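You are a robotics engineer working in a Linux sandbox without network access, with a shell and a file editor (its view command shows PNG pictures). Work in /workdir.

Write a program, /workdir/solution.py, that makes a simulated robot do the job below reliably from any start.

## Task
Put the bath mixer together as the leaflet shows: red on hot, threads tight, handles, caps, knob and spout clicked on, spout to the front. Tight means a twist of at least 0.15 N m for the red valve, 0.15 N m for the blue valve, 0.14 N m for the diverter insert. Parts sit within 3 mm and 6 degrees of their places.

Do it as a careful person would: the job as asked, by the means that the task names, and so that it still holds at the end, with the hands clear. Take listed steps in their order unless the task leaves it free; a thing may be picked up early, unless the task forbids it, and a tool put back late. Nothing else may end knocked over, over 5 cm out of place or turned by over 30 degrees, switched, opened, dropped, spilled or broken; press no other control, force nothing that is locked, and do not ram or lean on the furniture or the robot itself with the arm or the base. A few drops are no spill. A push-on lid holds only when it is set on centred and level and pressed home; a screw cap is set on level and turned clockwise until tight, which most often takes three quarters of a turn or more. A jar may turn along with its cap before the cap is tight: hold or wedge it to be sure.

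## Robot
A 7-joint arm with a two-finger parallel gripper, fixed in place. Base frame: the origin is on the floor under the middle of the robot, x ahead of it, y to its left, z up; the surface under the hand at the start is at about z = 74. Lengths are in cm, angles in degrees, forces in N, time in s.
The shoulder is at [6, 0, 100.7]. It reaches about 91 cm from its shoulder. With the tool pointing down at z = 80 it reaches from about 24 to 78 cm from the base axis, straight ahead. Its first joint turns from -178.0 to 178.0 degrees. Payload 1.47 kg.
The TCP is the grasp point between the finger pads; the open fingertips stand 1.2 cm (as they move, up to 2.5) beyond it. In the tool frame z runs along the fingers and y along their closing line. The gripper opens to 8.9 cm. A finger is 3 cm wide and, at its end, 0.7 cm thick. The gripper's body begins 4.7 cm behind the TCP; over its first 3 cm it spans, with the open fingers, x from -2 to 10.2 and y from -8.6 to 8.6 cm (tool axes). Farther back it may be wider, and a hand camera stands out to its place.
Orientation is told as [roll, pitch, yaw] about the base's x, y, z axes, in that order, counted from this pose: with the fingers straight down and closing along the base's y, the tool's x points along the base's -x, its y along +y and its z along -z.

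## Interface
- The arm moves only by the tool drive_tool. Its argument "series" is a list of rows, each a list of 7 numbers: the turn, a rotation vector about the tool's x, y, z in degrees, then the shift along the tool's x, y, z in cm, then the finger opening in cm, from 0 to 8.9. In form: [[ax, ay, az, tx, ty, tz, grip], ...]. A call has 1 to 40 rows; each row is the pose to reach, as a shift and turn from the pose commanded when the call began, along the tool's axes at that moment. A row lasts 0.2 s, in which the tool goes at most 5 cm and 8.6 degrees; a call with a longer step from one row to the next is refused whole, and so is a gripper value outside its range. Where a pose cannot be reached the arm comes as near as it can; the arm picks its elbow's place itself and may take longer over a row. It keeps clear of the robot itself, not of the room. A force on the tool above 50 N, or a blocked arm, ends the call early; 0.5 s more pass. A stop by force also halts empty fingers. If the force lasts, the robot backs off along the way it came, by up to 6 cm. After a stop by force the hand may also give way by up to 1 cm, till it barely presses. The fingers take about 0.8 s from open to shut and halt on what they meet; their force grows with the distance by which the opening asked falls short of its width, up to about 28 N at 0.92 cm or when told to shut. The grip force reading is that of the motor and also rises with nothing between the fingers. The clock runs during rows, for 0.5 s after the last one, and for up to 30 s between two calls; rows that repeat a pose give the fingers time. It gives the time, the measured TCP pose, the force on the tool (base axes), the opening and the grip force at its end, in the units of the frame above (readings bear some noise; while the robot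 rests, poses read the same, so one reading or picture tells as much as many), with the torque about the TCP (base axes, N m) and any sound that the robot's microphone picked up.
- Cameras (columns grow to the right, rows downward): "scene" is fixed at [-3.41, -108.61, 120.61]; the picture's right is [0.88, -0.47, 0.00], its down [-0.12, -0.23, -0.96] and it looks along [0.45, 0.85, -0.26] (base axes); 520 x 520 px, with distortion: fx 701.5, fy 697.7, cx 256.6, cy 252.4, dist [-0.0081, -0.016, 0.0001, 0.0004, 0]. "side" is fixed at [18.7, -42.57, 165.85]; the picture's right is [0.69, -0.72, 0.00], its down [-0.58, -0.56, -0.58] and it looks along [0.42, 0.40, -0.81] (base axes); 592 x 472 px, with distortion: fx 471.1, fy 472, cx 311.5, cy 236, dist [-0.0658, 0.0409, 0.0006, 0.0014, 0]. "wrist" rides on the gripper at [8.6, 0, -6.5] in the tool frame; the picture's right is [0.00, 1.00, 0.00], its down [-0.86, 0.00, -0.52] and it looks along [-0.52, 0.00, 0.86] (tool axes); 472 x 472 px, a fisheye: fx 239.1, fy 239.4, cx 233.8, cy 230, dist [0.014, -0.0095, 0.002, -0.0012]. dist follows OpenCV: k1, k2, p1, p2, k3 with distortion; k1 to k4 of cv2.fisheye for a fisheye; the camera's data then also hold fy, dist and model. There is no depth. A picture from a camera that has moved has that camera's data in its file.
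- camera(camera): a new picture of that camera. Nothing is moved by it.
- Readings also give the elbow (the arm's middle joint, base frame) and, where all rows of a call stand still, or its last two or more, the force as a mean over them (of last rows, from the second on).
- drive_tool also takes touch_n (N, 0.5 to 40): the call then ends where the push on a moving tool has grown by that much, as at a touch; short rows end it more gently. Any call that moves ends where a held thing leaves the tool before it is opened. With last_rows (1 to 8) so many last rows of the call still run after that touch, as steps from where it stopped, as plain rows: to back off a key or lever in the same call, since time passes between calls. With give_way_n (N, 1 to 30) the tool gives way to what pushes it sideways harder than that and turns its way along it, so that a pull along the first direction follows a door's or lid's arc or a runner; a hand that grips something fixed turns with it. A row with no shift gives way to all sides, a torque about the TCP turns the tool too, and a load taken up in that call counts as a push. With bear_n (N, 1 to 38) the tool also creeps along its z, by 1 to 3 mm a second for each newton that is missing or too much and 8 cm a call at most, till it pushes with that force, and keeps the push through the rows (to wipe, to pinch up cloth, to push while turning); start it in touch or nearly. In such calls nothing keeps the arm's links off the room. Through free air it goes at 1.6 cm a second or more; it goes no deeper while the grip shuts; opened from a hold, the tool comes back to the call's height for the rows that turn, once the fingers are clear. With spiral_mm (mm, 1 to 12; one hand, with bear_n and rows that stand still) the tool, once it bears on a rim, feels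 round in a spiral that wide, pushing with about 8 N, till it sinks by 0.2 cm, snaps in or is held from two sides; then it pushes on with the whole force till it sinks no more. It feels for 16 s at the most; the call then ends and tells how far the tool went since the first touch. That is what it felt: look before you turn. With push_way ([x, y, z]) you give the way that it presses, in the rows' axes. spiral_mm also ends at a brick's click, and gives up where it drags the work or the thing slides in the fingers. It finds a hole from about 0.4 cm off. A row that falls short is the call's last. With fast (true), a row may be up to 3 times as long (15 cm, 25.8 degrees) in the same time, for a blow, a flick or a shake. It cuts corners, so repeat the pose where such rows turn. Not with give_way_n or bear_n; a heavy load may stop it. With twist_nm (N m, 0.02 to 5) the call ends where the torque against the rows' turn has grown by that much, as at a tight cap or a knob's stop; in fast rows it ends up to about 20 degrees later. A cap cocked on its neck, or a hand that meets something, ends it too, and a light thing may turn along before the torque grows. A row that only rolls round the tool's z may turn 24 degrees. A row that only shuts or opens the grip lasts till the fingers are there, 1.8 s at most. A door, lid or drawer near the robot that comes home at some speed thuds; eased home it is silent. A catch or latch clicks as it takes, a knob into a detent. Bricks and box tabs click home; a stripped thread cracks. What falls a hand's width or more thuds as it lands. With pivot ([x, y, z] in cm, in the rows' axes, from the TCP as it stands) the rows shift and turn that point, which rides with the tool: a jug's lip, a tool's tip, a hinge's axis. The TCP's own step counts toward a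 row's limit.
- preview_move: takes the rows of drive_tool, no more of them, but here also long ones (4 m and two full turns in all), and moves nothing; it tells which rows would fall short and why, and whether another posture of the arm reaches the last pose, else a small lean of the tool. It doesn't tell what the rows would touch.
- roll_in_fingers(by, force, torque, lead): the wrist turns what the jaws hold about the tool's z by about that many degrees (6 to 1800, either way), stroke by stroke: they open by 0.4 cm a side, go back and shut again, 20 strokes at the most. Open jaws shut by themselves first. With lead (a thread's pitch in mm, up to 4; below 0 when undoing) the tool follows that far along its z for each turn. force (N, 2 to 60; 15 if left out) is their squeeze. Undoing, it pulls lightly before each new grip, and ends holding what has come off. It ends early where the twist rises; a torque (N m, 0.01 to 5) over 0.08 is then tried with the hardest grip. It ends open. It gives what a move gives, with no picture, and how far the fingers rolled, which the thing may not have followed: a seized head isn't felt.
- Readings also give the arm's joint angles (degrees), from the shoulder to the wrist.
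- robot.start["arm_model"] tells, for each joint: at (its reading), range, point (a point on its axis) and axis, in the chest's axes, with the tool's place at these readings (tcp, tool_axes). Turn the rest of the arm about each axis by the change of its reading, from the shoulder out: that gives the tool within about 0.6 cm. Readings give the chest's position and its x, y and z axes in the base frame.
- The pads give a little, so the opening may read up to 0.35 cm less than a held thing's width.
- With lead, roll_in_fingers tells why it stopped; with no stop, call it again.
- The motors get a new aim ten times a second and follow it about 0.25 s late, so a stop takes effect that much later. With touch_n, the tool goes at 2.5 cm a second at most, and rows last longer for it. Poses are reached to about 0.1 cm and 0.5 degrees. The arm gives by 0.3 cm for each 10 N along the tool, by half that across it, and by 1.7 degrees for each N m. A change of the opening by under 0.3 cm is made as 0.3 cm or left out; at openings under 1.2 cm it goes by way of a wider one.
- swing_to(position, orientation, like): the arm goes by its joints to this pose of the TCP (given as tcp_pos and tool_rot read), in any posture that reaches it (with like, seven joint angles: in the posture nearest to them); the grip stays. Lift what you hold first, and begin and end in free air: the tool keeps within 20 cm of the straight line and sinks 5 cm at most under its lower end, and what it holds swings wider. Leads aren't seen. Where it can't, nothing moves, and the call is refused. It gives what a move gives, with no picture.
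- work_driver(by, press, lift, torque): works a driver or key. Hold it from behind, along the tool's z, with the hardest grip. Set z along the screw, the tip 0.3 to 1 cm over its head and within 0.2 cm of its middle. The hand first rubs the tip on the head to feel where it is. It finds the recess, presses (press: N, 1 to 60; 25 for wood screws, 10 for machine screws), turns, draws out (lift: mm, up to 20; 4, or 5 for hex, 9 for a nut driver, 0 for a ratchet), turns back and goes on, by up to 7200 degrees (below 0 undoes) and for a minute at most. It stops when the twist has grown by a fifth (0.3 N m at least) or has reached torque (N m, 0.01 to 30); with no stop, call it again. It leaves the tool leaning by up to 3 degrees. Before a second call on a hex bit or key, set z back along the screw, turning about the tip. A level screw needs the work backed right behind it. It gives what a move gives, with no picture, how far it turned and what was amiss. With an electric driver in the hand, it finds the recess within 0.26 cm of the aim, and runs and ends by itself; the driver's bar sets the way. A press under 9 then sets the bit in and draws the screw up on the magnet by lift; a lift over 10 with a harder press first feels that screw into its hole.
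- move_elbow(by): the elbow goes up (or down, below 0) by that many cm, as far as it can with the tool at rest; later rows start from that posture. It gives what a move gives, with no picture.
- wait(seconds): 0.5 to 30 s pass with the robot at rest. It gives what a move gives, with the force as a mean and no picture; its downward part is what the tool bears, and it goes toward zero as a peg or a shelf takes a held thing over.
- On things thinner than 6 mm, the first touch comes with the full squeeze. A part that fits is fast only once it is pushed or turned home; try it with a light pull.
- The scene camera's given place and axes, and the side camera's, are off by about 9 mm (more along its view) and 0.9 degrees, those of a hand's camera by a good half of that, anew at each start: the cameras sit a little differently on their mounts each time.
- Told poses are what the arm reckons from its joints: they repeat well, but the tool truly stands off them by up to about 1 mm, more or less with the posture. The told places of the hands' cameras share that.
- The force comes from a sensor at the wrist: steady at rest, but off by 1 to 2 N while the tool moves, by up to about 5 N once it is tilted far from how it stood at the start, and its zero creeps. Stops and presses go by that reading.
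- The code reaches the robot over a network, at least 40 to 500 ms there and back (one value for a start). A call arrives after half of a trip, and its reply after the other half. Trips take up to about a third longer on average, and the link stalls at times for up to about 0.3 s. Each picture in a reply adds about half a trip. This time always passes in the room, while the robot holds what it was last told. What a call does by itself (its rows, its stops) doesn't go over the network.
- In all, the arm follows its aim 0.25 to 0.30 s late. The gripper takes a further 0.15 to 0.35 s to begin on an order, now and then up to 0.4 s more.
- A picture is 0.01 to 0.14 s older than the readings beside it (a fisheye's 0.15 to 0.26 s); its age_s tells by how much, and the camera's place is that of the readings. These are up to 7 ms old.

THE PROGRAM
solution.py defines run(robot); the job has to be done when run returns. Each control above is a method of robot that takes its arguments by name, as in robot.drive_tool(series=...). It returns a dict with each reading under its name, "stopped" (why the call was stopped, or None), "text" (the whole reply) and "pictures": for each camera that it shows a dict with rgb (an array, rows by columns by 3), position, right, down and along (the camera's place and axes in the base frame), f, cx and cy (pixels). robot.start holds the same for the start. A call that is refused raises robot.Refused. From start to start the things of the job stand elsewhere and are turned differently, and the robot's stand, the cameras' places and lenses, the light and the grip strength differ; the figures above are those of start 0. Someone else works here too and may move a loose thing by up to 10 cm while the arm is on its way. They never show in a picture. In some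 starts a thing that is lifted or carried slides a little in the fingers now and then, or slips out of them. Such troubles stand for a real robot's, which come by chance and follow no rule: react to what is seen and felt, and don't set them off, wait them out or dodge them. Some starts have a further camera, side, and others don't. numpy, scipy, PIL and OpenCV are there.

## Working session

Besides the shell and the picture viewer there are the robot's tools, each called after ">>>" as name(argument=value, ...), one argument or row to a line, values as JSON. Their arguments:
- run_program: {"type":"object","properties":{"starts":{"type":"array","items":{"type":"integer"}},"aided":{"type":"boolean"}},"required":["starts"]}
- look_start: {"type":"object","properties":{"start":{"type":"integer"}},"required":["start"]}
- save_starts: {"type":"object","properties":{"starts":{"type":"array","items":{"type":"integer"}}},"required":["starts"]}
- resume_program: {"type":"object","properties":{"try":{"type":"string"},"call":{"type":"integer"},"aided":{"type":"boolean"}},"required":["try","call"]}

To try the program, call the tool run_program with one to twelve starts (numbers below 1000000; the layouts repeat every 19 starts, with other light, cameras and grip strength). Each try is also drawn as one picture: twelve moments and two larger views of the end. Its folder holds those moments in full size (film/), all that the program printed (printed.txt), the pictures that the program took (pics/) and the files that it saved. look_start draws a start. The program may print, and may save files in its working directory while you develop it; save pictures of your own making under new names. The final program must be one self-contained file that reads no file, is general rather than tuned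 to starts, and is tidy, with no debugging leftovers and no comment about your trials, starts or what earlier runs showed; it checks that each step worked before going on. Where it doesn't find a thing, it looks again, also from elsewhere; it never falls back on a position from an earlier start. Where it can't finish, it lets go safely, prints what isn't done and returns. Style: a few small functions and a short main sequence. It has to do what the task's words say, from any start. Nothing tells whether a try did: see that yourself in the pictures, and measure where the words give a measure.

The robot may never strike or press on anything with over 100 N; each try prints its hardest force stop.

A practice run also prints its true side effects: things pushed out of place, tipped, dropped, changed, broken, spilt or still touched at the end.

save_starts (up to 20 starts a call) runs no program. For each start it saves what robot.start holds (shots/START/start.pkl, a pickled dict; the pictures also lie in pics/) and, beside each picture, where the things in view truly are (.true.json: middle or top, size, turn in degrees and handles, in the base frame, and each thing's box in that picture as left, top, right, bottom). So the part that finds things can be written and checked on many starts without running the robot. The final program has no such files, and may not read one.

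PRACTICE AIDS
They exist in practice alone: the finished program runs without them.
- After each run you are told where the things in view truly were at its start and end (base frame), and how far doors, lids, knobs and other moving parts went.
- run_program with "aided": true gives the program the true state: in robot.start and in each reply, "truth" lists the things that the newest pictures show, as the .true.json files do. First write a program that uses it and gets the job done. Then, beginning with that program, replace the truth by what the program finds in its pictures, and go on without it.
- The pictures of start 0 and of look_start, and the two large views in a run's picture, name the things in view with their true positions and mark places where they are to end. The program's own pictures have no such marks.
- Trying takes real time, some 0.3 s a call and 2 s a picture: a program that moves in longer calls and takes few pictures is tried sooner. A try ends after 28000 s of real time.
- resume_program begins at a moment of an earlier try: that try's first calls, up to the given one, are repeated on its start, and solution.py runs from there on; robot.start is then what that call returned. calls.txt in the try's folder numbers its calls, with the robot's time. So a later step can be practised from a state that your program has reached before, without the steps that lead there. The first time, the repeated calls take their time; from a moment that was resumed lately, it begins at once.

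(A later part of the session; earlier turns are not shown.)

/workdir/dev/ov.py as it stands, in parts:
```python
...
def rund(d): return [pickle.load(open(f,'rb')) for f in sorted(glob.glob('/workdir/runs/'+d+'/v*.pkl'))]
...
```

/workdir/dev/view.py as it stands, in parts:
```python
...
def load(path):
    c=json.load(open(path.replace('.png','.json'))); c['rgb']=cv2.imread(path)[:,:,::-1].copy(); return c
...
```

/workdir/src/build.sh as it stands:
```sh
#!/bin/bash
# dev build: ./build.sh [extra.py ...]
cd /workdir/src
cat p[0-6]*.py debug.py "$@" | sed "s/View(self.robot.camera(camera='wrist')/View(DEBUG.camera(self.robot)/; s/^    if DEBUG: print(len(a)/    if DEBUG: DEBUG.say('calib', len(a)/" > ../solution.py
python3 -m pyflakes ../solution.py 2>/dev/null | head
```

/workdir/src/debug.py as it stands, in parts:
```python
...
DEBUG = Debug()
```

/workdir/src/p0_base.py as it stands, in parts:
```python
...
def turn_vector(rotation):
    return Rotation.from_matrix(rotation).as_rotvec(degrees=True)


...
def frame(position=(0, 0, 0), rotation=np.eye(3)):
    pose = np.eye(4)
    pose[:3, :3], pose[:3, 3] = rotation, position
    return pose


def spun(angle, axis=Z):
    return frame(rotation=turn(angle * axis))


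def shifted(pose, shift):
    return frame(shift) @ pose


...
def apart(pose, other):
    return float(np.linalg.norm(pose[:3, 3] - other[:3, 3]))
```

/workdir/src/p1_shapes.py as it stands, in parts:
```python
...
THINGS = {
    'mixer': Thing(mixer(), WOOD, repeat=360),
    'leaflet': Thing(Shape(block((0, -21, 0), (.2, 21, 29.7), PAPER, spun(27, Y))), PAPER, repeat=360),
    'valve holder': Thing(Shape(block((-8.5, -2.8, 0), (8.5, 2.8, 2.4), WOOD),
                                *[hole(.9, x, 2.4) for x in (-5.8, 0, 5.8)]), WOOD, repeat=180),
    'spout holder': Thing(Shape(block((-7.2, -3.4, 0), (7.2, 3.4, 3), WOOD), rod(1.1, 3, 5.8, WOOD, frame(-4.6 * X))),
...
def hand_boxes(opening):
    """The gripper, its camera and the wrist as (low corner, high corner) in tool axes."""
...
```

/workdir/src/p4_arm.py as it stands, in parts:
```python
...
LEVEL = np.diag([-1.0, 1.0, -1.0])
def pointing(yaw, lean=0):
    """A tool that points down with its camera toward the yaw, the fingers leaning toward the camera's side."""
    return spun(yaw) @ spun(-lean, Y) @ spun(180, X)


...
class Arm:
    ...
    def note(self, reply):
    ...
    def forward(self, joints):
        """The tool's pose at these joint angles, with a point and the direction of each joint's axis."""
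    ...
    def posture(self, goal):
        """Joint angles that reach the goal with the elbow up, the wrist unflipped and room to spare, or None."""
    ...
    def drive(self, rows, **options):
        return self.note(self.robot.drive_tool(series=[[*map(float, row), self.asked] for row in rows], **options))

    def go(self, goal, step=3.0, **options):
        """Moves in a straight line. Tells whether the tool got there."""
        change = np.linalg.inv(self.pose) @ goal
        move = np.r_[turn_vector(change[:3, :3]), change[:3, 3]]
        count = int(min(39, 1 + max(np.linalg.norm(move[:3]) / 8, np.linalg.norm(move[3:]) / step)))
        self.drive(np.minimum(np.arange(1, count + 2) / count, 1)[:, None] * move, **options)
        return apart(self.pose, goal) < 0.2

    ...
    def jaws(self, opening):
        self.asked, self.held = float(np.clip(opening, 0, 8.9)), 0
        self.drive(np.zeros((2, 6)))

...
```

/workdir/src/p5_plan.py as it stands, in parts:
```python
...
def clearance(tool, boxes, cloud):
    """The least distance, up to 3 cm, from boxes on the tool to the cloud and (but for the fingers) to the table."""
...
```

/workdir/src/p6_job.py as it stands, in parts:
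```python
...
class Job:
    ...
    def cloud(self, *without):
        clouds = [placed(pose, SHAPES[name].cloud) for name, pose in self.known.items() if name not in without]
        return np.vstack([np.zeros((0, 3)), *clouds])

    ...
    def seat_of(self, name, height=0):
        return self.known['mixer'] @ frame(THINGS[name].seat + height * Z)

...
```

>>> run_program(
  starts=[0,2,3,5,7,10,13,14,15,16,17,18],
  aided=true,
)

```text
start 0: the program ran to its end; ended at 444 s after 168 calls; force stops 0; side effects: none; picture: runs/019_start0/film.png
truly, at the start (base frame, cm): chrome shroud middle [73.5, 36.2, 75.1], turned 170.0 degrees; chrome shroud middle [65.9, 29.5, 75.1], turned -47.0 degrees; spout ring middle [41.0, 30.5, 74.5], turned -169.0 degrees; red valve middle [48.6, 27.7, 75.2], turned 149.0 degrees; blue valve middle [46.9, -7.7, 75.2], turned -137.0 degrees; red cross handle middle [47.5, -33.0, 75.3], turned 48.0 degrees; blue cross handle middle [64.7, -34.5, 75.3], turned -135.0 degrees; red index cap middle [53.6, -4.8, 74.8], turned -36.0 degrees; blue index cap middle [54.7, -20.6, 74.8], turned -38.0 degrees; diverter insert middle [64.5, -14.6, 75.2], turned 154.0 degrees; diverter knob middle [45.6, 37.8, 75.2], turned 153.0 degrees; swan spout middle [66.1, -23.4, 80.5], turned -103.0 degrees; valve holder middle [59.0, 19.0, 75.2], turned -90.0 degrees
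truly, at the end (base frame, cm): chrome shroud middle [73.5, 36.2, 75.1], turned 170.0 degrees; chrome shroud middle [65.9, 29.5, 75.1], turned -47.0 degrees; spout ring middle [41.0, 30.5, 74.5], turned -169.0 degrees; red valve middle [62.0, 6.5, 83.9], turned 107.0 degrees; blue valve middle [62.0, -8.5, 83.9], turned -150.0 degrees; red cross handle middle [47.5, -33.0, 75.3], turned 48.0 degrees; blue cross handle middle [64.7, -34.5, 75.3], turned -135.0 degrees; red index cap middle [53.6, -4.8, 74.8], turned -36.0 degrees; blue index cap middle [54.7, -20.6, 74.8], turned -38.0 degrees; diverter insert middle [64.5, -14.6, 75.2], turned 154.0 degrees; diverter knob middle [45.6, 37.8, 75.2], turned 153.0 degrees; swan spout middle [66.1, -23.4, 80.5], turned -103.0 degrees; valve holder middle [59.0, 19.0, 75.2], turned -90.0 degrees
insert: the hand cannot get at it
insert: the hand cannot get at it
insert: the hand cannot get at it
insert: the hand cannot get at it
Not done: insert and what follows it

start 2: the program ran to its end; ended at 364 s after 192 calls; force stops 0; side effects: none; picture: runs/019_start2/film.png
truly, at the start (base frame, cm): chrome shroud middle [43.3, 3.0, 75.1], turned -140.0 degrees; chrome shroud middle [74.2, -8.2, 75.1], turned 85.0 degrees; spout ring middle [40.8, -16.8, 74.5], turned 48.0 degrees; red valve middle [73.4, -17.0, 75.2], turned 158.0 degrees; blue valve middle [46.4, 17.7, 75.2], turned -63.0 degrees; red cross handle middle [48.3, -39.3, 75.3], turned -95.0 degrees; blue cross handle middle [60.2, -43.5, 75.3], turned -29.0 degrees; red index cap middle [52.8, -8.1, 74.8], turned 14.0 degrees; blue index cap middle [52.1, -14.1, 74.8], turned -98.0 degrees; diverter insert middle [61.2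, 31.7, 75.2], turned -178.0 degrees; diverter knob middle [60.3, 15.3, 75.2], turned -35.0 degrees; swan spout middle [47.2, -28.4, 80.5], turned -113.0 degrees; spout holder middle [47.3, -28.5, 76.9], turned -113.0 degrees
truly, at the end (base frame, cm): chrome shroud middle [43.3, 3.0, 75.1], turned -140.0 degrees; chrome shroud middle [74.2, -8.2, 75.1], turned 85.0 degrees; spout ring middle [40.8, -16.8, 74.5], turned 48.0 degrees; red valve middle [40.3, 29.5, 75.2], turned 148.0 degrees; blue valve middle [46.4, 17.7, 75.2], turned -63.0 degrees; red cross handle middle [48.3, -39.3, 75.3], turned -95.0 degrees; blue cross handle middle [60.2, -43.5, 75.3], turned -29.0 degrees; red index cap middle [52.8, -8.1, 74.8], turned 14.0 degrees; blue index cap middle [52.1, -14.1, 74.8], turned -98.0 degrees; diverter insert middle [61.2, 31.7, 75.2], turned -178.0 degrees; diverter knob middle [60.3, 15.3, 75.2], turned -35.0 degrees; swan spout middle [47.2, -28.4, 80.5], turned -113.0 degrees; valve holder middle [59.0, 9.0, 75.2], turned -90.0 degrees
red valve: it found no way there; nothing moved
red valve: it found no way there; nothing moved
red valve: it found no way there; nothing moved
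red valve: it found no way there; nothing moved
Not done: red valve and what follows it

start 3: the program ran to its end; ended at 702 s after 331 calls; force stops 0; side effects: none; picture: runs/019_start3/film.png
truly, at the start (base frame, cm): chrome shroud middle [40.3, 34.6, 75.1], turned -114.0 degrees; chrome shroud middle [42.9, 0.9, 75.1], turned 144.0 degrees; spout ring middle [76.0, -11.8, 74.5], turned -92.0 degrees; red valve middle [56.2, 8.8, 75.2], turned -136.0 degrees; blue valve middle [39.8, 12.6, 75.2], turned -166.0 degrees; red cross handle middle [49.4, -25.8, 75.3], turned -74.0 degrees; blue cross handle middle [69.1, -29.5, 75.3], turned -69.0 degrees; red index cap middle [57.2, -5.1, 74.8], turned -70.0 degrees; blue index cap middle [58.4, -15.5, 74.8], turned 84.0 degrees; diverter insert middle [76.0, 16.5, 75.2], turned -115.0 degrees; diverter knob middle [63.8, 29.0, 75.2], turned -79.0 degrees; swan spout middle [69.1, -20.1, 80.5], turned -92.0 degrees; valve holder middle [65.7, 21.1, 75.2], turned -87.0 degrees; spout holder middle [69.3, -20.1, 76.9], turned -92.0 degrees; leaflet middle [89.8, 5.3, 87.3], turned -91.0 degrees
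truly, at the end (base frame, cm): chrome shroud middle [40.3, 34.6, 75.1], turned -114.0 degrees; chrome shroud middle [42.9, 0.9, 75.1], turned 144.0 degrees; spout ring middle [76.0, -11.8, 74.5], turned -92.0 degrees; red valve middle [67.0, 6.5, 83.9], turned 176.0 degrees; blue valve middle [67.0, -8.5, 83.9], turned 161.0 degrees; red cross handle middle [49.4, -25.8, 75.3], turned -74.0 degrees; blue cross handle middle [69.1, -29.5, 75.3], turned -69.0 degrees; red index cap middle [57.2, -5.1, 74.8], turned -70.0 degrees; blue index cap middle [58.4, -15.5, 74.8], turned 84.0 degrees; diverter insert middle [51.6, 9.5, 75.2], turned 105.0 degrees; diverter knob middle [63.8, 29.0, 75.2], turned -79.0 degrees; swan spout middle [69.1, -20.1, 80.5], turned -92.0 degrees; valve holder middle [65.7, 21.1, 75.2], turned -87.0 degrees; spout holder middle [69.3, -20.1, 76.9], turned -92.0 degrees; leaflet middle [89.8, 5.3, 87.3], turned -91.0 degrees
insert: it slipped out of the fingers
insert: it cannot be taken the right way round
insert: it cannot be taken the right way round
insert: it cannot be taken the right way round
Not done: insert and what follows it

start 5: the program ran to its end; ended at 242 s after 174 calls; force stops 0; side effects: none; picture: runs/019_start5/film.png
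truly, at the start (base frame, cm): chrome shroud middle [39.6, 4.6, 75.1], turned -176.0 degrees; chrome shroud middle [66.4, 45.2, 75.1], turned -179.0 degrees; spout ring middle [72.2, 7.4, 74.5], turned -160.0 degrees; red valve middle [37.7, 19.3, 75.2], turned 14.0 degrees; blue valve middle [59.1, 26.6, 75.2], turned 65.0 degrees; red cross handle middle [52.2, -27.4, 75.3], turned -53.0 degrees; blue cross handle middle [69.7, -31.4, 75.3], turned -34.0 degrees; red index cap middle [47.1, -1.6, 74.8], turned 89.0 degrees; blue index cap middle [39.5, -11.2, 74.8], turned 79.0 degrees; diverter insert middle [47.7, 7.9, 75.2], turned 147.0 degrees; diverter knob middle [60.4, 34.8, 75.2], turned 20.0 degrees; swan spout middle [65.8, -21.2, 80.5], turned -89.0 degrees; spout holder middle [66.0, -21.2, 76.9], turned -89.0 degrees
truly, at the end (base frame, cm): chrome shroud middle [39.6, 4.6, 75.1], turned -176.0 degrees; chrome shroud middle [66.4, 45.2, 75.1], turned -179.0 degrees; spout ring middle [72.2, 7.4, 74.5], turned -160.0 degrees; red valve middle [37.8, 19.2, 75.2], turned 72.0 degrees; blue valve middle [59.1, 26.6, 75.2], turned 65.0 degrees; red cross handle middle [52.2, -27.4, 75.3], turned -53.0 degrees; blue cross handle middle [69.7, -31.4, 75.3], turned -34.0 degrees; red index cap middle [47.1, -1.6, 74.8], turned 89.0 degrees; blue index cap middle [39.5, -11.2, 74.8], turned 79.0 degrees; diverter insert middle [47.7, 7.9, 75.2], turned 147.0 degrees; diverter knob middle [60.4, 34.8, 75.2], turned 20.0 degrees; swan spout middle [65.8, -21.2, 80.5], turned -89.0 degrees; valve holder middle [59.0, 19.0, 75.2], turned -90.0 degrees
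red valve: it found no way there; nothing moved
red valve: it found no way there; nothing moved
red valve: it found no way there; nothing moved
red valve: it found no way there; nothing moved
Not done: red valve and what follows it

start 7: the program ran to its end; ended at 550 s after 241 calls; force stops 0; side effects: none; picture: runs/019_start7/film.png
truly, at the start (base frame, cm): chrome shroud middle [52.8, -2.0, 75.1], turned 177.0 degrees; chrome shroud middle [64.9, 22.7, 75.1], turned -52.0 degrees; spout ring middle [80.3, 5.1, 74.5], turned 26.0 degrees; red valve middle [45.2, -0.6, 75.2], turned -178.0 degrees; blue valve middle [58.2, 25.8, 75.2], turned 136.0 degrees; red cross handle middle [44.4, -29.4, 75.3], turned -49.0 degrees; blue cross handle middle [79.6, -33.6, 75.3], turned -38.0 degrees; red index cap middle [57.8, -9.5, 74.8], turned 124.0 degrees; blue index cap middle [58.3, -14.6, 74.8], turned 124.0 degrees; diverter insert middle [50.4, -11.3, 75.2], turned -30.0 degrees; diverter knob middle [60.1, 36.5, 75.2], turned -131.0 degrees; swan spout middle [65.7, -26.0, 80.5], turned -83.0 degrees; valve holder middle [64.0, 14.0, 75.2], turned -90.0 degrees
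truly, at the end (base frame, cm): chrome shroud middle [52.8, -2.0, 75.1], turned 177.0 degrees; chrome shroud middle [64.9, 22.7, 75.1], turned -52.0 degrees; spout ring middle [80.3, 5.1, 74.5], turned 26.0 degrees; red valve middle [67.0, 1.5, 83.9], turned 165.0 degrees; blue valve middle [67.0, -13.5, 83.9], turned 164.0 degrees; red cross handle middle [44.4, -29.4, 75.3], turned -49.0 degrees; blue cross handle middle [79.6, -33.6, 75.3], turned -38.0 degrees; red index cap middle [57.8, -9.5, 74.8], turned 124.0 degrees; blue index cap middle [58.3, -14.6, 74.8], turned 124.0 degrees; diverter insert middle [52.0, -9.1, 75.2], turned 57.0 degrees; diverter knob middle [60.1, 36.5, 75.2], turned -131.0 degrees; swan spout middle [65.7, -26.0, 80.5], turned -83.0 degrees; spout holder middle [65.9, -26.0, 76.9], turned -83.0 degrees; valve holder middle [64.0, 14.0, 75.2], turned -90.0 degrees
insert: it found no way there; nothing moved
insert: it found no way there; nothing moved
insert: it found no way there; nothing moved
insert: it found no way there; nothing moved
Not done: insert and what follows it

start 10: the program ran to its end; ended at 726 s after 366 calls; force stops 0; side effects: none; picture: runs/019_start10/film.png
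truly, at the start (base frame, cm): chrome shroud middle [44.0, 10.3, 75.1], turned 152.0 degrees; chrome shroud middle [68.3, 27.9, 75.1], turned -8.0 degrees; spout ring middle [44.4, 16.9, 74.5], turned -96.0 degrees; red valve middle [53.2, -6.9, 75.2], turned 154.0 degrees; blue valve middle [51.4, 32.2, 75.2], turned 171.0 degrees; red cross handle middle [41.2, -28.0, 75.3], turned -77.0 degrees; blue cross handle middle [64.4, -35.6, 75.3], turned 148.0 degrees; red index cap middle [50.3, 2.7, 74.8], turned -57.0 degrees; blue index cap middle [47.1, -10.8, 74.8], turned -90.0 degrees; diverter insert middle [59.0, 39.1, 75.2], turned -108.0 degrees; diverter knob middle [59.0, 48.4, 75.2], turned -138.0 degrees; swan spout middle [57.9, -18.6, 80.5], turned -96.0 degrees; spout holder middle [58.0, -18.6, 76.9], turned -96.0 degrees; valve holder middle [59.0, 19.0, 75.2], turned -90.0 degrees; leaflet middle [84.3, -5.2, 87.3], turned -75.0 degrees
truly, at the end (base frame, cm): chrome shroud middle [44.0, 10.3, 75.1], turned 152.0 degrees; chrome shroud middle [68.3, 27.9, 75.1], turned -8.0 degrees; spout ring middle [44.4, 16.9, 74.5], turned -96.0 degrees; red valve middle [62.0, 6.5, 83.9], turned -135.0 degrees; blue valve middle [62.0, -8.5, 83.9], turned 165.0 degrees; red cross handle middle [41.2, -28.0, 75.3], turned -77.0 degrees; blue cross handle middle [64.4, -35.6, 75.3], turned 148.0 degrees; red index cap middle [50.3, 2.7, 74.8], turned -57.0 degrees; blue index cap middle [47.1, -10.8, 74.8], turned -90.0 degrees; diverter insert middle [40.4, -2.0, 75.2], turned 90.0 degrees; diverter knob middle [59.0, 48.4, 75.2], turned -138.0 degrees; swan spout middle [57.9, -18.6, 80.5], turned -96.0 degrees; spout holder middle [58.0, -18.6,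 76.9], turned -96.0 degrees; valve holder middle [59.0, 19.0, 75.2], turned -90.0 degrees; leaflet middle [84.3, -5.2, 87.3], turned -75.0 degrees
insert: it cannot be taken the right way round
insert: it cannot be taken the right way round
insert: it cannot be taken the right way round
insert: it cannot be taken the right way round
Not done: insert and what follows it

start 13: the program ran to its end; ended at 170 s after 105 calls; force stops 0; side effects: none; picture: runs/019_start13/film.png
truly, at the start (base frame, cm): chrome shroud middle [74.8, 28.8, 75.1], turned 47.0 degrees; chrome shroud middle [55.9, 32.9, 75.1], turned -172.0 degrees; spout ring middle [45.2, -0.2, 74.5], turned -143.0 degrees; red valve middle [71.0, -1.1, 75.2], turned 71.0 degrees; blue valve middle [74.4, 18.2, 75.2], turned 98.0 degrees; red cross handle middle [49.2, -17.6, 75.3], turned -80.0 degrees; blue cross handle middle [69.7, -29.8, 75.3], turned 153.0 degrees; red index cap middle [52.8, 8.7, 74.8], turned -30.0 degrees; blue index cap middle [48.5, -9.7, 74.8], turned 77.0 degrees; diverter insert middle [71.2, 9.1, 75.2], turned -76.0 degrees; diverter knob middle [42.7, 36.6, 75.2], turned -70.0 degrees; swan spout middle [67.7, -14.7, 80.5], turned -57.0 degrees; spout holder middle [67.9, -14.7, 76.9], turned -57.0 degrees
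truly, at the end (base frame, cm): chrome shroud middle [74.8, 28.8, 75.1], turned 47.0 degrees; chrome shroud middle [55.9, 32.9, 75.1], turned -172.0 degrees; spout ring middle [45.2, -0.2, 74.5], turned -143.0 degrees; red valve middle [71.0, -1.1, 75.2], turned 71.0 degrees; blue valve middle [74.4, 18.2, 75.2], turned 98.0 degrees; red cross handle middle [49.2, -17.6, 75.3], turned -80.0 degrees; blue cross handle middle [69.7, -29.8, 75.3], turned 153.0 degrees; red index cap middle [52.8, 8.7, 74.8], turned -30.0 degrees; blue index cap middle [48.5, -9.7, 74.8], turned 77.0 degrees; diverter insert middle [71.2, 9.1, 75.2], turned -76.0 degrees; diverter knob middle [42.7, 36.6, 75.2], turned -70.0 degrees; swan spout middle [67.7, -14.7, 80.5], turned -57.0 degrees; spout holder middle [67.9, -14.7, 76.9], turned -57.0 degrees
red valve: the hand cannot get at it
red valve: the hand cannot get at it
red valve: the hand cannot get at it
red valve: the hand cannot get at it
Not done: red valve and what follows it

start 14: the program ran to its end; ended at 568 s after 210 calls; force stops 0; side effects: none; picture: runs/019_start14/film.png
truly, at the start (base frame, cm): chrome shroud middle [40.6, 10.8, 75.1], turned 7.0 degrees; chrome shroud middle [49.8, 18.4, 75.1], turned 178.0 degrees; spout ring middle [63.1, 50.9, 74.5], turned 125.0 degrees; red valve middle [76.9, 13.4, 75.2], turned -175.0 degrees; blue valve middle [46.3, 2.8, 75.2], turned 79.0 degrees; red cross handle middle [49.7, -17.6, 75.3], turned -56.0 degrees; blue cross handle middle [72.7, -21.9, 75.3], turned -66.0 degrees; red index cap middle [53.3, 5.0, 74.8], turned 32.0 degrees; blue index cap middle [50.3, -4.1, 74.8], turned -140.0 degrees; diverter insert middle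 [68.9, 38.1, 75.2], turned 119.0 degrees; diverter knob middle [49.0, 40.7, 75.2], turned 64.0 degrees; swan spout middle [66.6, -10.0, 80.5], turned -85.0 degrees; spout holder middle [66.7, -10.0, 76.9], turned -85.0 degrees
truly, at the end (base frame, cm): chrome shroud middle [40.6, 10.8, 75.1], turned 7.0 degrees; chrome shroud middle [49.8, 18.4, 75.1], turned 178.0 degrees; spout ring middle [63.1, 50.9, 74.5], turned 125.0 degrees; red valve middle [62.0, 16.5, 83.9], turned 90.0 degrees; blue valve middle [62.0, 1.5, 83.9], turned 167.0 degrees; red cross handle middle [49.7, -17.6, 75.3], turned -56.0 degrees; blue cross handle middle [72.7, -21.9, 75.3], turned -66.0 degrees; red index cap middle [53.3, 5.0, 74.8], turned 32.0 degrees; blue index cap middle [50.3, -4.1, 74.8], turned -140.0 degrees; diverter insert middle [75.0, 28.7, 75.3], turned -39.0 degrees; diverter knob middle [49.0, 40.7, 75.2], turned 64.0 degrees; swan spout middle [66.6, -10.0, 80.5], turned -85.0 degrees; valve holder middle [59.0, 29.0, 75.2], turned -90.0 degrees; leaflet middle [93.2, 10.5, 87.3], turned -88.0 degrees; spout holder middle [66.7, -10.0, 76.9], turned -85.0 degrees
insert: it slipped out of the fingers
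insert: it is not where it was seen
insert: it is not where it was seen
insert: it is not where it was seen
Not done: insert and what follows it

start 15: the program crashed; ended at 627 s after 235 calls; force stops 0; side effects: none; picture: runs/019_start15/film.png
truly, at the start (base frame, cm): chrome shroud middle [39.5, 23.1, 75.1], turned -56.0 degrees; chrome shroud middle [52.0, 8.6, 75.1], turned -21.0 degrees; spout ring middle [40.7, 13.5, 74.5], turned -8.0 degrees; red valve middle [52.6, 17.3, 75.2], turned -11.0 degrees; blue valve middle [47.3, 31.0, 75.2], turned -155.0 degrees; red cross handle middle [53.3, -27.7, 75.3], turned -62.0 degrees; blue cross handle middle [67.7, -27.2, 75.3], turned -59.0 degrees; red index cap middle [51.1, 2.8, 74.8], turned -66.0 degrees; blue index cap middle [41.3, -2.5, 74.8], turned -105.0 degrees; diverter insert middle [44.6, 6.8, 75.2], turned -53.0 degrees; diverter knob middle [53.7, 45.9, 75.2], turned -73.0 degrees; swan spout middle [61.6, -14.1, 80.5], turned -90.0 degrees; valve holder middle [59.0, 24.0, 75.2], turned -90.0 degrees
truly, at the end (base frame, cm): chrome shroud middle [39.5, 23.1, 75.1], turned -56.0 degrees; chrome shroud middle [52.0, 8.6, 75.1], turned -21.0 degrees; spout ring middle [40.7, 13.5, 74.5], turned -8.0 degrees; red valve middle [62.0, 11.5, 83.9], turned -166.0 degrees; blue valve middle [62.0, -3.5, 83.9], turned -165.0 degrees; red cross handle middle [53.3, -27.7, 75.3], turned -62.0 degrees; blue cross handle middle [67.7, -27.2, 75.3], turned -59.0 degrees; red index cap middle [51.1, 2.8, 74.8], turned -66.0 degrees; blue index cap middle [41.3, -2.5, 74.8], turned -105.0 degrees; diverter insert middle [49.0, 11.2, 75.4], turned -52.0 degrees; diverter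 knob middle [53.7, 45.9, 75.2], turned -73.0 degrees; swan spout middle [61.6, -14.1, 80.5], turned -90.0 degrees; valve holder middle [59.0, 24.1, 75.2], turned -91.0 degrees; spout holder middle [61.8, -14.1, 76.9], turned -90.0 degrees; leaflet middle [87.9, -7.4, 87.3], turned -84.0 degrees
insert: it found no way there; nothing moved
insert: it found no way there; nothing moved
insert: it found no way there; nothing moved
insert: it found no way there; nothing moved
Not done: insert and what follows it
Traceback (most recent call last):
  File "solution.py", line 972, in run
    job.free_hand()
    ~~~~~~~~~~~~~^^
  File "solution.py", line 819, in free_hand
    self.put_down(self.origin)
    ~~~~~~~~~~~~~^^^^^^^^^^^^^
  File "solution.py", line 810, in put_down
    self.move(shifted(tool, 3 * Z))
    ~~~~~~~~~^^^^^^^^^^^^^^^^^^^^^^
  File "solution.py", line 786, in move
    travel(self.arm, goal, self.cloud(), self.load if self.arm.held else [])
    ~~~~~~^^^^^^^^^^^^^^^^^^^^^^^^^^^^^^^^^^^^^^^^^^^^^^^^^^^^^^^^^^^^^^^^^^
  File "solution.py", line 763, in travel
    arm.swing(end, last)
    ~~~~~~~~~^^^^^^^^^^^
  File "solution.py", line 621, in swing
    self.note(self.robot.swing_to(position=pose[:3, 3].tolist(), orientation=told.tolist(), like=angles.tolist()))
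    ~~~~~~~~~^^^^^^^^^^^^^^^^^^^^^^^^^^^^^^^^^^^^^^^^^^^^^^^^^^^^^^^^^^^^^^^^^^^^^^^^^^^^^^^^^^^^^^^^^^^^^^^^^^^^^
  File "solution.py", line 579, in note
    raise Setback('it slipped out of the fingers')
<run_path>.Setback: it slipped out of the fingers

start 16: the program ran to its end; ended at 272 s after 174 calls; force stops 0; side effects: none; picture: runs/019_start16/film.png
truly, at the start (base frame, cm): chrome shroud middle [76.2, 21.4, 75.1], turned -116.0 degrees; chrome shroud middle [51.2, 14.9, 75.1], turned 0.0 degrees; spout ring middle [32.2, 17.3, 74.5], turned 109.0 degrees; red valve middle [41.4, 10.4, 75.2], turned -7.0 degrees; blue valve middle [43.4, 40.0, 75.2], turned -39.0 degrees; red cross handle middle [44.3, -11.3, 75.3], turned -108.0 degrees; blue cross handle middle [69.4, -26.8, 75.3], turned -109.0 degrees; red index cap middle [48.9, 5.4, 74.8], turned -107.0 degrees; blue index cap middle [46.2, -1.2, 74.8], turned -3.0 degrees; diverter insert middle [72.1, 8.5, 75.2], turned 122.0 degrees; diverter knob middle [66.3, 58.7, 75.2], turned -30.0 degrees; swan spout middle [65.7, -10.5, 80.5], turned -71.0 degrees; valve holder middle [59.0, 29.0, 75.2], turned -90.0 degrees
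truly, at the end (base frame, cm): chrome shroud middle [76.2, 21.4, 75.1], turned -116.0 degrees; chrome shroud middle [51.2, 14.9, 75.1], turned 0.0 degrees; spout ring middle [32.2, 17.3, 74.5], turned 109.0 degrees; red valve middle [41.7, 10.7, 75.2], turned 51.0 degrees; blue valve middle [43.4, 40.0, 75.2], turned -39.0 degrees; red cross handle middle [44.3, -11.3, 75.3], turned -108.0 degrees; blue cross handle middle [69.4, -26.8, 75.3], turned -109.0 degrees; red index cap middle [48.9, 5.4, 74.8], turned -107.0 degrees; blue index cap middle [46.2, -1.2, 74.8], turned -3.0 degrees; diverter insert middle [72.1, 8.5, 75.2], turned 122.0 degrees; diverter knob middle [66.3, 58.7, 75.2], turned -30.0 degrees; swan spout middle [65.7, -10.5, 80.5], turned -71.0 degrees; valve holder middle [59.0, 29.0, 75.2], turned -90.0 degrees; spout holder middle [65.9, -10.4, 76.9], turned -71.0 degrees
red valve: it found no way there; nothing moved
red valve: it found no way there; nothing moved
red valve: it found no way there; nothing moved
red valve: it found no way there; nothing moved
Not done: red valve and what follows it

start 17: the program ran to its end; ended at 617 s after 258 calls; force stops 0; side effects: none; picture: runs/019_start17/film.png
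truly, at the start (base frame, cm): chrome shroud middle [44.6, 16.2, 75.1], turned -144.0 degrees; chrome shroud middle [55.0, 31.3, 75.1], turned 3.0 degrees; spout ring middle [81.0, 18.4, 74.5], turned -48.0 degrees; red valve middle [51.2, 4.1, 75.2], turned -9.0 degrees; blue valve middle [63.5, 28.3, 75.2], turned 150.0 degrees; red cross handle middle [52.6, -35.4, 75.3], turned -15.0 degrees; blue cross handle middle [67.3, -27.6, 75.3], turned -37.0 degrees; red index cap middle [50.5, -2.6, 74.8], turned -84.0 degrees; blue index cap middle [53.6, -13.7, 74.8], turned -92.0 degrees; diverter insert middle [71.8, -1.5, 75.2], turned 75.0 degrees; diverter knob middle [69.4, 28.8, 75.2], turned -88.0 degrees; swan spout middle [64.0, -18.5, 80.5], turned -89.0 degrees; spout holder middle [64.2, -18.5, 76.9], turned -89.0 degrees; valve holder middle [59.0, 19.0, 75.2], turned -90.0 degrees
truly, at the end (base frame, cm): chrome shroud middle [44.6, 16.2, 75.1], turned -144.0 degrees; chrome shroud middle [55.0, 31.3, 75.1], turned 3.0 degrees; spout ring middle [81.0, 18.4, 74.5], turned -48.0 degrees; red valve middle [62.0, 6.5, 83.9], turned 160.0 degrees; blue valve middle [62.0, -8.5, 83.9], turned 162.0 degrees; red cross handle middle [52.6, -35.4, 75.3], turned -15.0 degrees; blue cross handle middle [67.3, -27.6, 75.3], turned -37.0 degrees; red index cap middle [50.5, -2.6, 74.8], turned -84.0 degrees; blue index cap middle [53.6, -13.7, 74.8], turned -92.0 degrees; diverter insert middle [40.4, 3.0, 75.2], turned 120.0 degrees; diverter knob middle [69.4, 28.8, 75.2], turned -88.0 degrees; swan spout middle [64.0, -18.5, 80.5], turned -89.0 degrees; valve holder middle [59.0, 19.0, 75.2], turned -90.0 degrees; spout holder middle [64.2, -18.5,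 76.9], turned -89.0 degrees
insert: it found no way there; nothing moved
insert: it found no way there; nothing moved
insert: it found no way there; nothing moved
insert: it found no way there; nothing moved
Not done: insert and what follows it

start 18: the program ran to its end; ended at 478 s after 207 calls; force stops 0; side effects: none; picture: runs/019_start18/film.png
truly, at the start (base frame, cm): chrome shroud middle [46.4, 12.2, 75.1], turned -149.0 degrees; chrome shroud middle [65.5, 36.8, 75.1], turned -113.0 degrees; spout ring middle [77.8, 8.8, 74.5], turned 147.0 degrees; red valve middle [44.4, 33.3, 75.2], turned -127.0 degrees; blue valve middle [38.4, 13.7, 75.2], turned -16.0 degrees; red cross handle middle [47.5, -20.3, 75.3], turned -116.0 degrees; blue cross handle middle [69.8, -19.6, 75.3], turned 9.0 degrees; red index cap middle [53.3, 12.6, 74.8], turned -101.0 degrees; blue index cap middle [48.6, -2.8, 74.8], turned -121.0 degrees; diverter insert middle [44.9, 45.2, 75.2], turned -11.0 degrees; diverter knob middle [56.3, 36.4, 75.2], turned 123.0 degrees; swan spout middle [58.3, -9.7, 80.5], turned -88.0 degrees; valve holder middle [59.0, 29.0, 75.2], turned -90.0 degrees
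truly, at the end (base frame, cm): chrome shroud middle [46.4, 12.2, 75.1], turned -149.0 degrees; chrome shroud middle [65.5, 36.8, 75.1], turned -113.0 degrees; spout ring middle [77.8, 8.8, 74.5], turned 147.0 degrees; red valve middle [62.0, 16.5, 83.9], turned -164.0 degrees; blue valve middle [38.7, 13.8, 75.2], turned 43.0 degrees; red cross handle middle [47.5, -20.3, 75.3], turned -116.0 degrees; blue cross handle middle [69.8, -19.6, 75.3], turned 9.0 degrees; red index cap middle [53.3, 12.6, 74.8], turned -101.0 degrees; blue index cap middle [48.6, -2.8, 74.8], turned -121.0 degrees; diverter insert middle [44.9, 45.2, 75.2], turned -11.0 degrees; diverter knob middle [56.3, 36.4, 75.2], turned 123.0 degrees; swan spout middle [58.3, -9.7, 80.5], turned -88.0 degrees; valve holder middle [59.0, 29.0, 75.2], turned -90.0 degrees; spout holder middle [58.5, -9.7, 76.9], turned -88.0 degrees
blue valve: it found no way there; nothing moved
blue valve: it found no way there; nothing moved
blue valve: it found no way there; nothing moved
blue valve: it found no way there; nothing moved
Not done: blue valve and what follows it
```

```bash
cd /workdir/runs; for s in 2 5 7 15 16 17 18; do n=$(grep -m1 '!!!! it found no way' 019_start$s/log.txt | cut -d/ -f1); echo "start $s"; grep " plan " 019_start$s/log.txt | awk -F/ -v n=$n '$1<=n' | tail -1 | cut -c1-150; awk -v n=$n '$1>=n-1 && $1<=n' 019_start$s/trace.txt | cut -c1-150; done; grep -n -i -B1 -A1 "refus" 019_start5/calls.txt | head -8 | cut -c1-400
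```

```text
start 2
48/93 plan 7.27 [39.89 28.44 77.03] yaw 60 lean 45 roll -0 open 4.2 -> [62.97 -4.97 85.93] yaw -60 lean -45 roll 0
59 113.7 [39.82, 28.2, 81.07] [0.0, 45.1, -120.5] [0.2, 0.2, -0.5] 2.75 [20.4, 18.5, -0.2, 158.0, -41.7, -42.6, 3.3] 
60 116.0 [39.82, 28.17, 91.01] [0.0, 45.2, -120.6] [0.4, 0.2, -0.7] 2.75 [12.9, -1.6, 1.6, 150.9, -81.9, -30.5, 45.4] 
start 5
31/39 plan 7.29 [37.33 19.51 76.99] yaw 163 lean -15 roll 0 open 4.2 -> [60.24  7.18 85.11] yaw -15 lean 75 roll 0
41 65.1 [37.29, 19.24, 81.01] [0.0, -14.8, -16.4] [0.0, 0.0, -0.8] 2.76 [32.5, -5.8, 1.1, 156.2, -30.1, 22.7, -102.7] 
42 66.2 [37.29, 19.22, 82.99] [0.1, -14.8, -16.5] [-0.2, 0.0, -1.2] 2.76 [33.7, -9.7, 0.8, 155.9, -25.9, 26.6, -106.5] 
start 7
95/344 plan 8.39 [ 49.22 -10.47  77.18] yaw 150 lean -30 roll 0 open 4.1 -> [69.69 -5.92 85.51] yaw 0 lean 60 roll 0
105 358.4 [49.09, -10.51, 81.2] [0.2, -30.2, -28.9] [0.2, 0.2, -1.3] 2.47 [-11.3, 6.4, -10.3, 144.0, -95.7, 2.6, -77.3] 
106 360.0 [49.12, -10.43, 88.16] [0.1, -30.1, -28.9] [0.1, 0.1, -1.2] 2.47 [-7.0, -8.7, -10.4, 152.4, -47.5, 9.6, -123.6] 
start 15
95/383 plan 7.78 [43.74  7.99 77.18] yaw 128 lean -30 roll 0 open 4.1 -> [64.7   3.99 85.51] yaw -0 lean 60 roll 0
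106 401.4 [43.74, 7.96, 88.15] [0.0, -30.0, -52.5] [-0.2, -0.5, -0.9] 2.48 [14.1, -11.8, 10.1, 148.7, -41.5, 43.4, -72.6] 
107 403.6 [53.81, 15.21, 90.35] [26.3, 16.0, -106.2] [-0.3, -1.3, -0.8] 2.48 [11.5, -2.2, 5.1, 144.3, -12.6, 7.6, -41.3] 
start 16
31/43 plan 7.28 [41.3  10.75 76.99] yaw 143 lean -15 roll 0 open 4.2 -> [60.39 16.15 85.11] yaw 15 lean 75 roll 0
41 70.6 [41.25, 10.76, 81.01] [-0.1, -14.9, -37.6] [0.5, 0.1, -1.4] 2.76 [19.2, -4.9, 0.8, 154.7, -30.5, 25.4, -95.3] 
42 71.9 [41.24, 10.75, 83.03] [-0.1, -14.9, -37.6] [0.5, 0.1, -1.3] 2.76 [20.1, -8.7, 0.7, 154.3, -26.7, 29.2, -98.7] 
start 17
115/398 plan 8.91 [39.59  2.47 77.  ] yaw 210 lean -15 roll 0 open 4.1 -> [64.79 -0.8  85.05] yaw 0 lean 75 roll 0
125 415.2 [39.57, 2.58, 80.98] [0.0, -14.9, 30.3] [0.4, 1.1, -1.1] 2.44 [5.9, -13.0, -1.0, 165.8, 24.3, 15.0, 131.7] 
126 416.7 [39.59, 2.54, 84.98] [-0.1, -15.0, 30.4] [0.5, 1.0, -1.3] 2.44 [1.0, -22.1, 1.9, 164.5, 17.9, 25.2, 137.1] 
start 18
63/225 plan 7.22 [38.18 13.9  76.99] yaw 134 lean -15 roll 0 open 4.2 -> [60.25  1.45 85.11] yaw 0 lean 75 roll 0
74 242.5 [38.17, 13.87, 80.98] [0.0, -15.0, -46.0] [0.1, -0.8, -0.5] 2.75 [25.9, -6.5, 2.3, 155.3, -29.0, 30.3, -80.8] 
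75 244.2 [38.12, 13.85, 82.99] [0.0, -15.0, -46.0] [-0.1, -0.6, -0.9] 2.75 [26.8, -10.3, 2.2, 154.9, -25.6, 34.2, -83.9] 
```

```bash
cd /workdir/src; cat > ../dev/x1.py <<'E'

def run(robot):
    arm=Arm(robot); DEBUG.job=None; arm.jaws(2.7); np.set_printoptions(precision=0)
    def sw(pose,like):
        told = Rotation.from_matrix(pose[:3, :3] @ LEVEL).as_euler('xyz', degrees=True)
        try:
            t=DEBUG.t; arm.note(robot.swing_to(position=pose[:3, 3].tolist(), orientation=told.tolist(), **({} if like is None else dict(like=like.tolist())))); return 'ok %.1fs %s'%(DEBUG.t-t,arm.joints)
        except robot.Refused as e: return 'REFUSED '+str(e)[:12]
    home=frame((50,0,105))@pointing(0)
    def to(A):
        r=sw(home,arm.posture(home)); r=sw(shifted(A,8*Z),arm.posture(shifted(A,8*Z)))
        if 'REF' in r: print('  to A',r)
        arm.go(A)
    for a,b in [((37.3,19.2,85,163,-15),(60.2,7.2,89,-15,75)),((49.1,-10.4,88,150,-30),(69.7,-5.9,92,0,60)),((43.7,8,88,128,-30),(64.7,4,92,0,60))]:
        A=frame(a[:3])@pointing(*a[3:]); B=frame(b[:3])@pointing(*b[3:]); jb=arm.posture(B)
        to(A); ja=arm.joints; print('case',ja,'->',jb)
        print('  direct',sw(B,jb))
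        to(A)
        for j in np.linspace(ja,jb,7)[1:]: P=arm.forward(j)[0]; print('  stage',P[:3,3],j,sw(P,j))
        to(A); inv=np.linalg.inv(arm.pose); rows=[]
        for j in np.linspace(arm.joints,jb,30)[1:]: c=inv@arm.forward(j)[0]; rows.append(np.r_[turn_vector(c[:3,:3]),c[:3,3]])
        t=DEBUG.t; arm.drive(rows+rows[-1:]); print('  rows %.1fs'%(DEBUG.t-t),arm.joints,'%.1f'%apart(arm.pose,B),arm.stopped[:80])
    sw(home,arm.posture(home))
E
./build.sh ../dev/x1.py
```

```text
(no output)
```

>>> run_program(
  starts=[5],
)

```text
start 5: the program ran to its end; ended at 124 s after 53 calls; force stops 0; side effects: none; picture: runs/020_start5/film.png
truly, at the start (base frame, cm): chrome shroud middle [39.6, 4.6, 75.1], turned -176.0 degrees; chrome shroud middle [66.4, 45.2, 75.1], turned -179.0 degrees; spout ring middle [72.2, 7.4, 74.5], turned -160.0 degrees; red valve middle [37.7, 19.3, 75.2], turned 14.0 degrees; blue valve middle [59.1, 26.6, 75.2], turned 65.0 degrees; red cross handle middle [52.2, -27.4, 75.3], turned -53.0 degrees; blue cross handle middle [69.7, -31.4, 75.3], turned -34.0 degrees; red index cap middle [47.1, -1.6, 74.8], turned 89.0 degrees; blue index cap middle [39.5, -11.2, 74.8], turned 79.0 degrees; diverter insert middle [47.7, 7.9, 75.2], turned 147.0 degrees; diverter knob middle [60.4, 34.8, 75.2], turned 20.0 degrees; swan spout middle [65.8, -21.2, 80.5], turned -89.0 degrees; spout holder middle [66.0, -21.2, 76.9], turned -89.0 degrees
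truly, at the end (base frame, cm): chrome shroud middle [39.6, 4.6, 75.1], turned -176.0 degrees; chrome shroud middle [66.4, 45.2, 75.1], turned -179.0 degrees; spout ring middle [72.2, 7.4, 74.5], turned -160.0 degrees; red valve middle [37.7, 19.3, 75.2], turned 14.0 degrees; blue valve middle [59.1, 26.6, 75.2], turned 65.0 degrees; red cross handle middle [52.2, -27.4, 75.3], turned -53.0 degrees; blue cross handle middle [69.7, -31.4, 75.3], turned -34.0 degrees; red index cap middle [47.1, -1.6, 74.8], turned 89.0 degrees; blue index cap middle [39.5, -11.2, 74.8], turned 79.0 degrees; diverter insert middle [47.7, 7.9, 75.2], turned 147.0 degrees; diverter knob middle [60.4, 34.8, 75.2], turned 20.0 degrees; swan spout middle [65.8, -21.2, 80.5], turned -89.0 degrees; valve holder middle [59.0, 19.0, 75.2], turned -90.0 degrees; spout holder middle [66.0, -21.2, 76.9], turned -89.0 degrees
case [  34.  -13.    1.  155.  -23.   31. -108.] -> [ 26.  36.   0. 138.  42. -71.  -4.]
  direct ok 2.8s [ 25.  36.   1. 138.  42. -70.  -4.]
  stage [41. 24. 85.] [ 33.  -5.   1. 152. -12.  14. -91.] ok 1.1s [ 33.  -5.   1. 152. -12.  14. -91.]
  stage [47. 26. 85.] [ 32.   3.   1. 149.  -1.  -3. -74.] ok 1.2s [ 30.   3.   2. 150.   0.  -3. -75.]
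  stage [53. 25. 86.] [ 30.  11.   1. 147.  10. -20. -56.] ok 1.1s [ 29.  11.   2. 146.  10. -19. -57.]
  stage [58. 21. 87.] [ 29.  20.   0. 144.  21. -37. -39.] ok 1.2s [ 26.  20.   3. 144.  21. -37. -40.]
  stage [60. 14. 88.] [ 27.  28.   0. 141.  31. -54. -22.] ok 1.1s [ 28.  28.  -0. 141.  32. -53. -22.]
  stage [60.  7. 89.] [ 26.  36.   0. 138.  42. -71.  -4.] ok 1.2s [ 26.  36.   0. 138.  42. -71.  -4.]
  rows 6.6s [ 24.  36.   2. 138.  42. -71.  -5.] 0.1 
case [ -20.   -8.    3.  153.  -45.    9. -124.] -> [-10.  25.   0. 129. -16. -34.   8.]
  direct ok 3.4s [-10.  25.   0. 129. -16. -34.   8.]
  stage [53. -9. 89.] [ -18.   -3.    3.  149.  -40.    2. -102.] ok 1.3s [ -21.   -3.    6.  149.  -38.    2. -103.]
  stage [57. -7. 89.] [-17.   3.   2. 145. -35.  -6. -80.] ok 1.2s [-20.   2.   7. 145. -31.  -5. -83.]
  stage [61. -6. 90.] [-15.   8.   2. 141. -30. -13. -58.] ok 1.2s [-19.   8.   8. 142. -21. -12. -66.]
  stage [64. -6. 91.] [-13.  14.   1. 137. -25. -20. -36.] ok 1.4s [-12.  14.   0. 137. -26. -20. -35.]
  stage [67. -6. 92.] [-12.  19.   1. 133. -21. -27. -14.] ok 1.3s [-12.  19.   1. 133. -20. -27. -14.]
  stage [70. -6. 92.] [-10.  25.   0. 129. -16. -34.   8.] ok 1.2s [-11.  25.   1. 129. -16. -34.   8.]
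  rows 6.7s [-26.  26.  19. 130.  -6. -34.  -7.] 0.1 
case [ 23. -11.   2. 149. -44.  44. -71.] -> [  8.  18.   0. 140.  11. -39.  -5.]
  direct ok 2.4s [  7.  18.   0. 140.  10. -39.  -4.]
  stage [46. 12. 86.] [ 20.  -6.   1. 147. -35.  30. -60.] ok 1.0s [ 22.  -6.  -0. 147. -35.  31. -60.]
  stage [49. 15. 86.] [ 18.  -1.   1. 146. -26.  16. -49.] ok 1.1s [ 21.  -2.  -2. 146. -25.  16. -50.]
  stage [54. 16. 87.] [ 15.   3.   1. 145. -16.   3. -38.] ok 1.1s [ 19.   3.  -3. 145. -14.   3. -40.]
  stage [58. 14. 88.] [ 13.   8.   1. 143.  -7. -11. -27.] ok 1.2s [ 11.   8.   3. 143.  -3. -11. -31.]
  stage [62. 10. 90.] [ 10.  13.   0. 142.   2. -25. -16.] ok 1.1s [  7.  13.   4. 142.   5. -25. -18.]
  stage [65.  4. 92.] [  8.  18.   0. 140.  11. -39.  -5.] ok 1.1s [  7.  18.   0. 140.  10. -39.  -4.]
  rows 6.6s [  7.  18.   1. 140.  11. -39.  -6.] 0.1
```

```bash
cd /workdir/dev; cat > t10.py <<'E'
from ov import *
for s in (3,13,14,15,16,17,18):
    k=[c['known'] for c in rund('019_start%d'%s) if len(c['known'])>10][0]; pickle.dump(k,open('/tmp/W%d.pkl'%s,'wb'))
os.makedirs('W',exist_ok=True); os.system('cp /tmp/W*.pkl W/')
for s in range(19):
    k=pickle.load(open('W/W%d.pkl'%s,'rb')); print(s,k['mixer'][:2,3].round(),[n for n in THINGS if n not in k],end='; ')
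print()
class R: start=pickle.load(open('/workdir/shots/3/start.pkl','rb'))
job=Job(R); th=THINGS['insert']
for m in ((62,-1),(67,-11),(62,9)):
    job.known={'mixer':frame((*m,74))}
    for n in ('red valve','blue valve'): job.known[n]=job.seat_of(n)
    seat=job.seat_of('insert',.4); cloud=job.cloud(); around = cloud[np.linalg.norm((cloud - seat[:3, 3])[:, :2], axis=1) > 2.8]
    for lean,tcp in ((75,(-1.75,0,3.1)),(60,(-1.93,0,3.56)),(45,(-1.83,0,3.8))):
      for sg in (1,-1):
        out=[]
        for yaw in range(-180,180,15):
            T=seat@spun(yaw)@frame(tcp)@pointing(0 if sg>0 else 180,sg*lean); j=job.arm.posture(T)
            if j is not None:
                g=min(clearance(shifted(T, r * Z), hand_boxes(3.4), around) for r in (0, 2, 5))
                if g>0: out.append('%d:%.1f'%(yaw,g))
        print(m,lean*sg,' '.join(out))
E
python3 t10.py
```

```text
0 [62. -1.] []; 1 [ 62. -11.] []; 2 [ 62. -11.] []; 3 [67. -1.] []; 4 [62. -1.] ['spout']; 5 [62. -1.] []; 6 [ 62. -11.] []; 7 [67. -6.] []; 8 [ 67. -11.] []; 9 [62. -1.] ['spout']; 10 [62. -1.] []; 11 [62. -1.] []; 12 [62. -1.] ['spout']; 13 [62.  4.] []; 14 [62.  9.] []; 15 [62.  4.] []; 16 [62.  9.] []; 17 [62. -1.] []; 18 [62.  9.] []; 
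(62, -1) 75 0:0.5
(62, -1) -75 
(62, -1) 60 0:0.8
(62, -1) -60 
(62, -1) 45 -105:0.6 -90:0.6 -75:0.8 -60:0.7 -45:0.8 -30:0.8 -15:0.7 0:1.1 15:0.7 30:0.8 45:0.8 60:0.7 75:0.8 90:0.6 105:0.6
(62, -1) -45 -105:0.6 -90:0.6 -75:0.1 -30:0.8 -15:0.7 15:0.7 30:0.8 75:0.1 90:0.6 105:0.6
(67, -11) 75 0:0.5
(67, -11) -75 
(67, -11) 60 0:0.8
(67, -11) -60 
(67, -11) 45 -105:0.6 -90:0.6 -75:0.8 -60:0.7 -45:0.8 -30:0.8 -15:0.7 0:1.1 15:0.7 30:0.8 45:0.8 60:0.7 75:0.8
(67, -11) -45 -105:0.6 -90:0.6 -75:0.1 -30:0.8 -15:0.7 0:1.1 15:0.7 30:0.8 75:0.1
(62, 9) 75 0:0.5
(62, 9) -75 
(62, 9) 60 0:0.8
(62, 9) -60 
(62, 9) 45 -90:0.6 -75:0.8 -60:0.7 -45:0.8 -30:0.8 -15:0.7 0:1.1 15:0.7 30:0.8 45:0.8 60:0.7 75:0.8 90:0.6 105:0.6 120:1.4
(62, 9) -45 -90:0.6 -75:0.1 -30:0.8 -15:0.7 0:1.1 15:0.7 30:0.8 75:0.1 90:0.6 105:0.6 120:1.4
```

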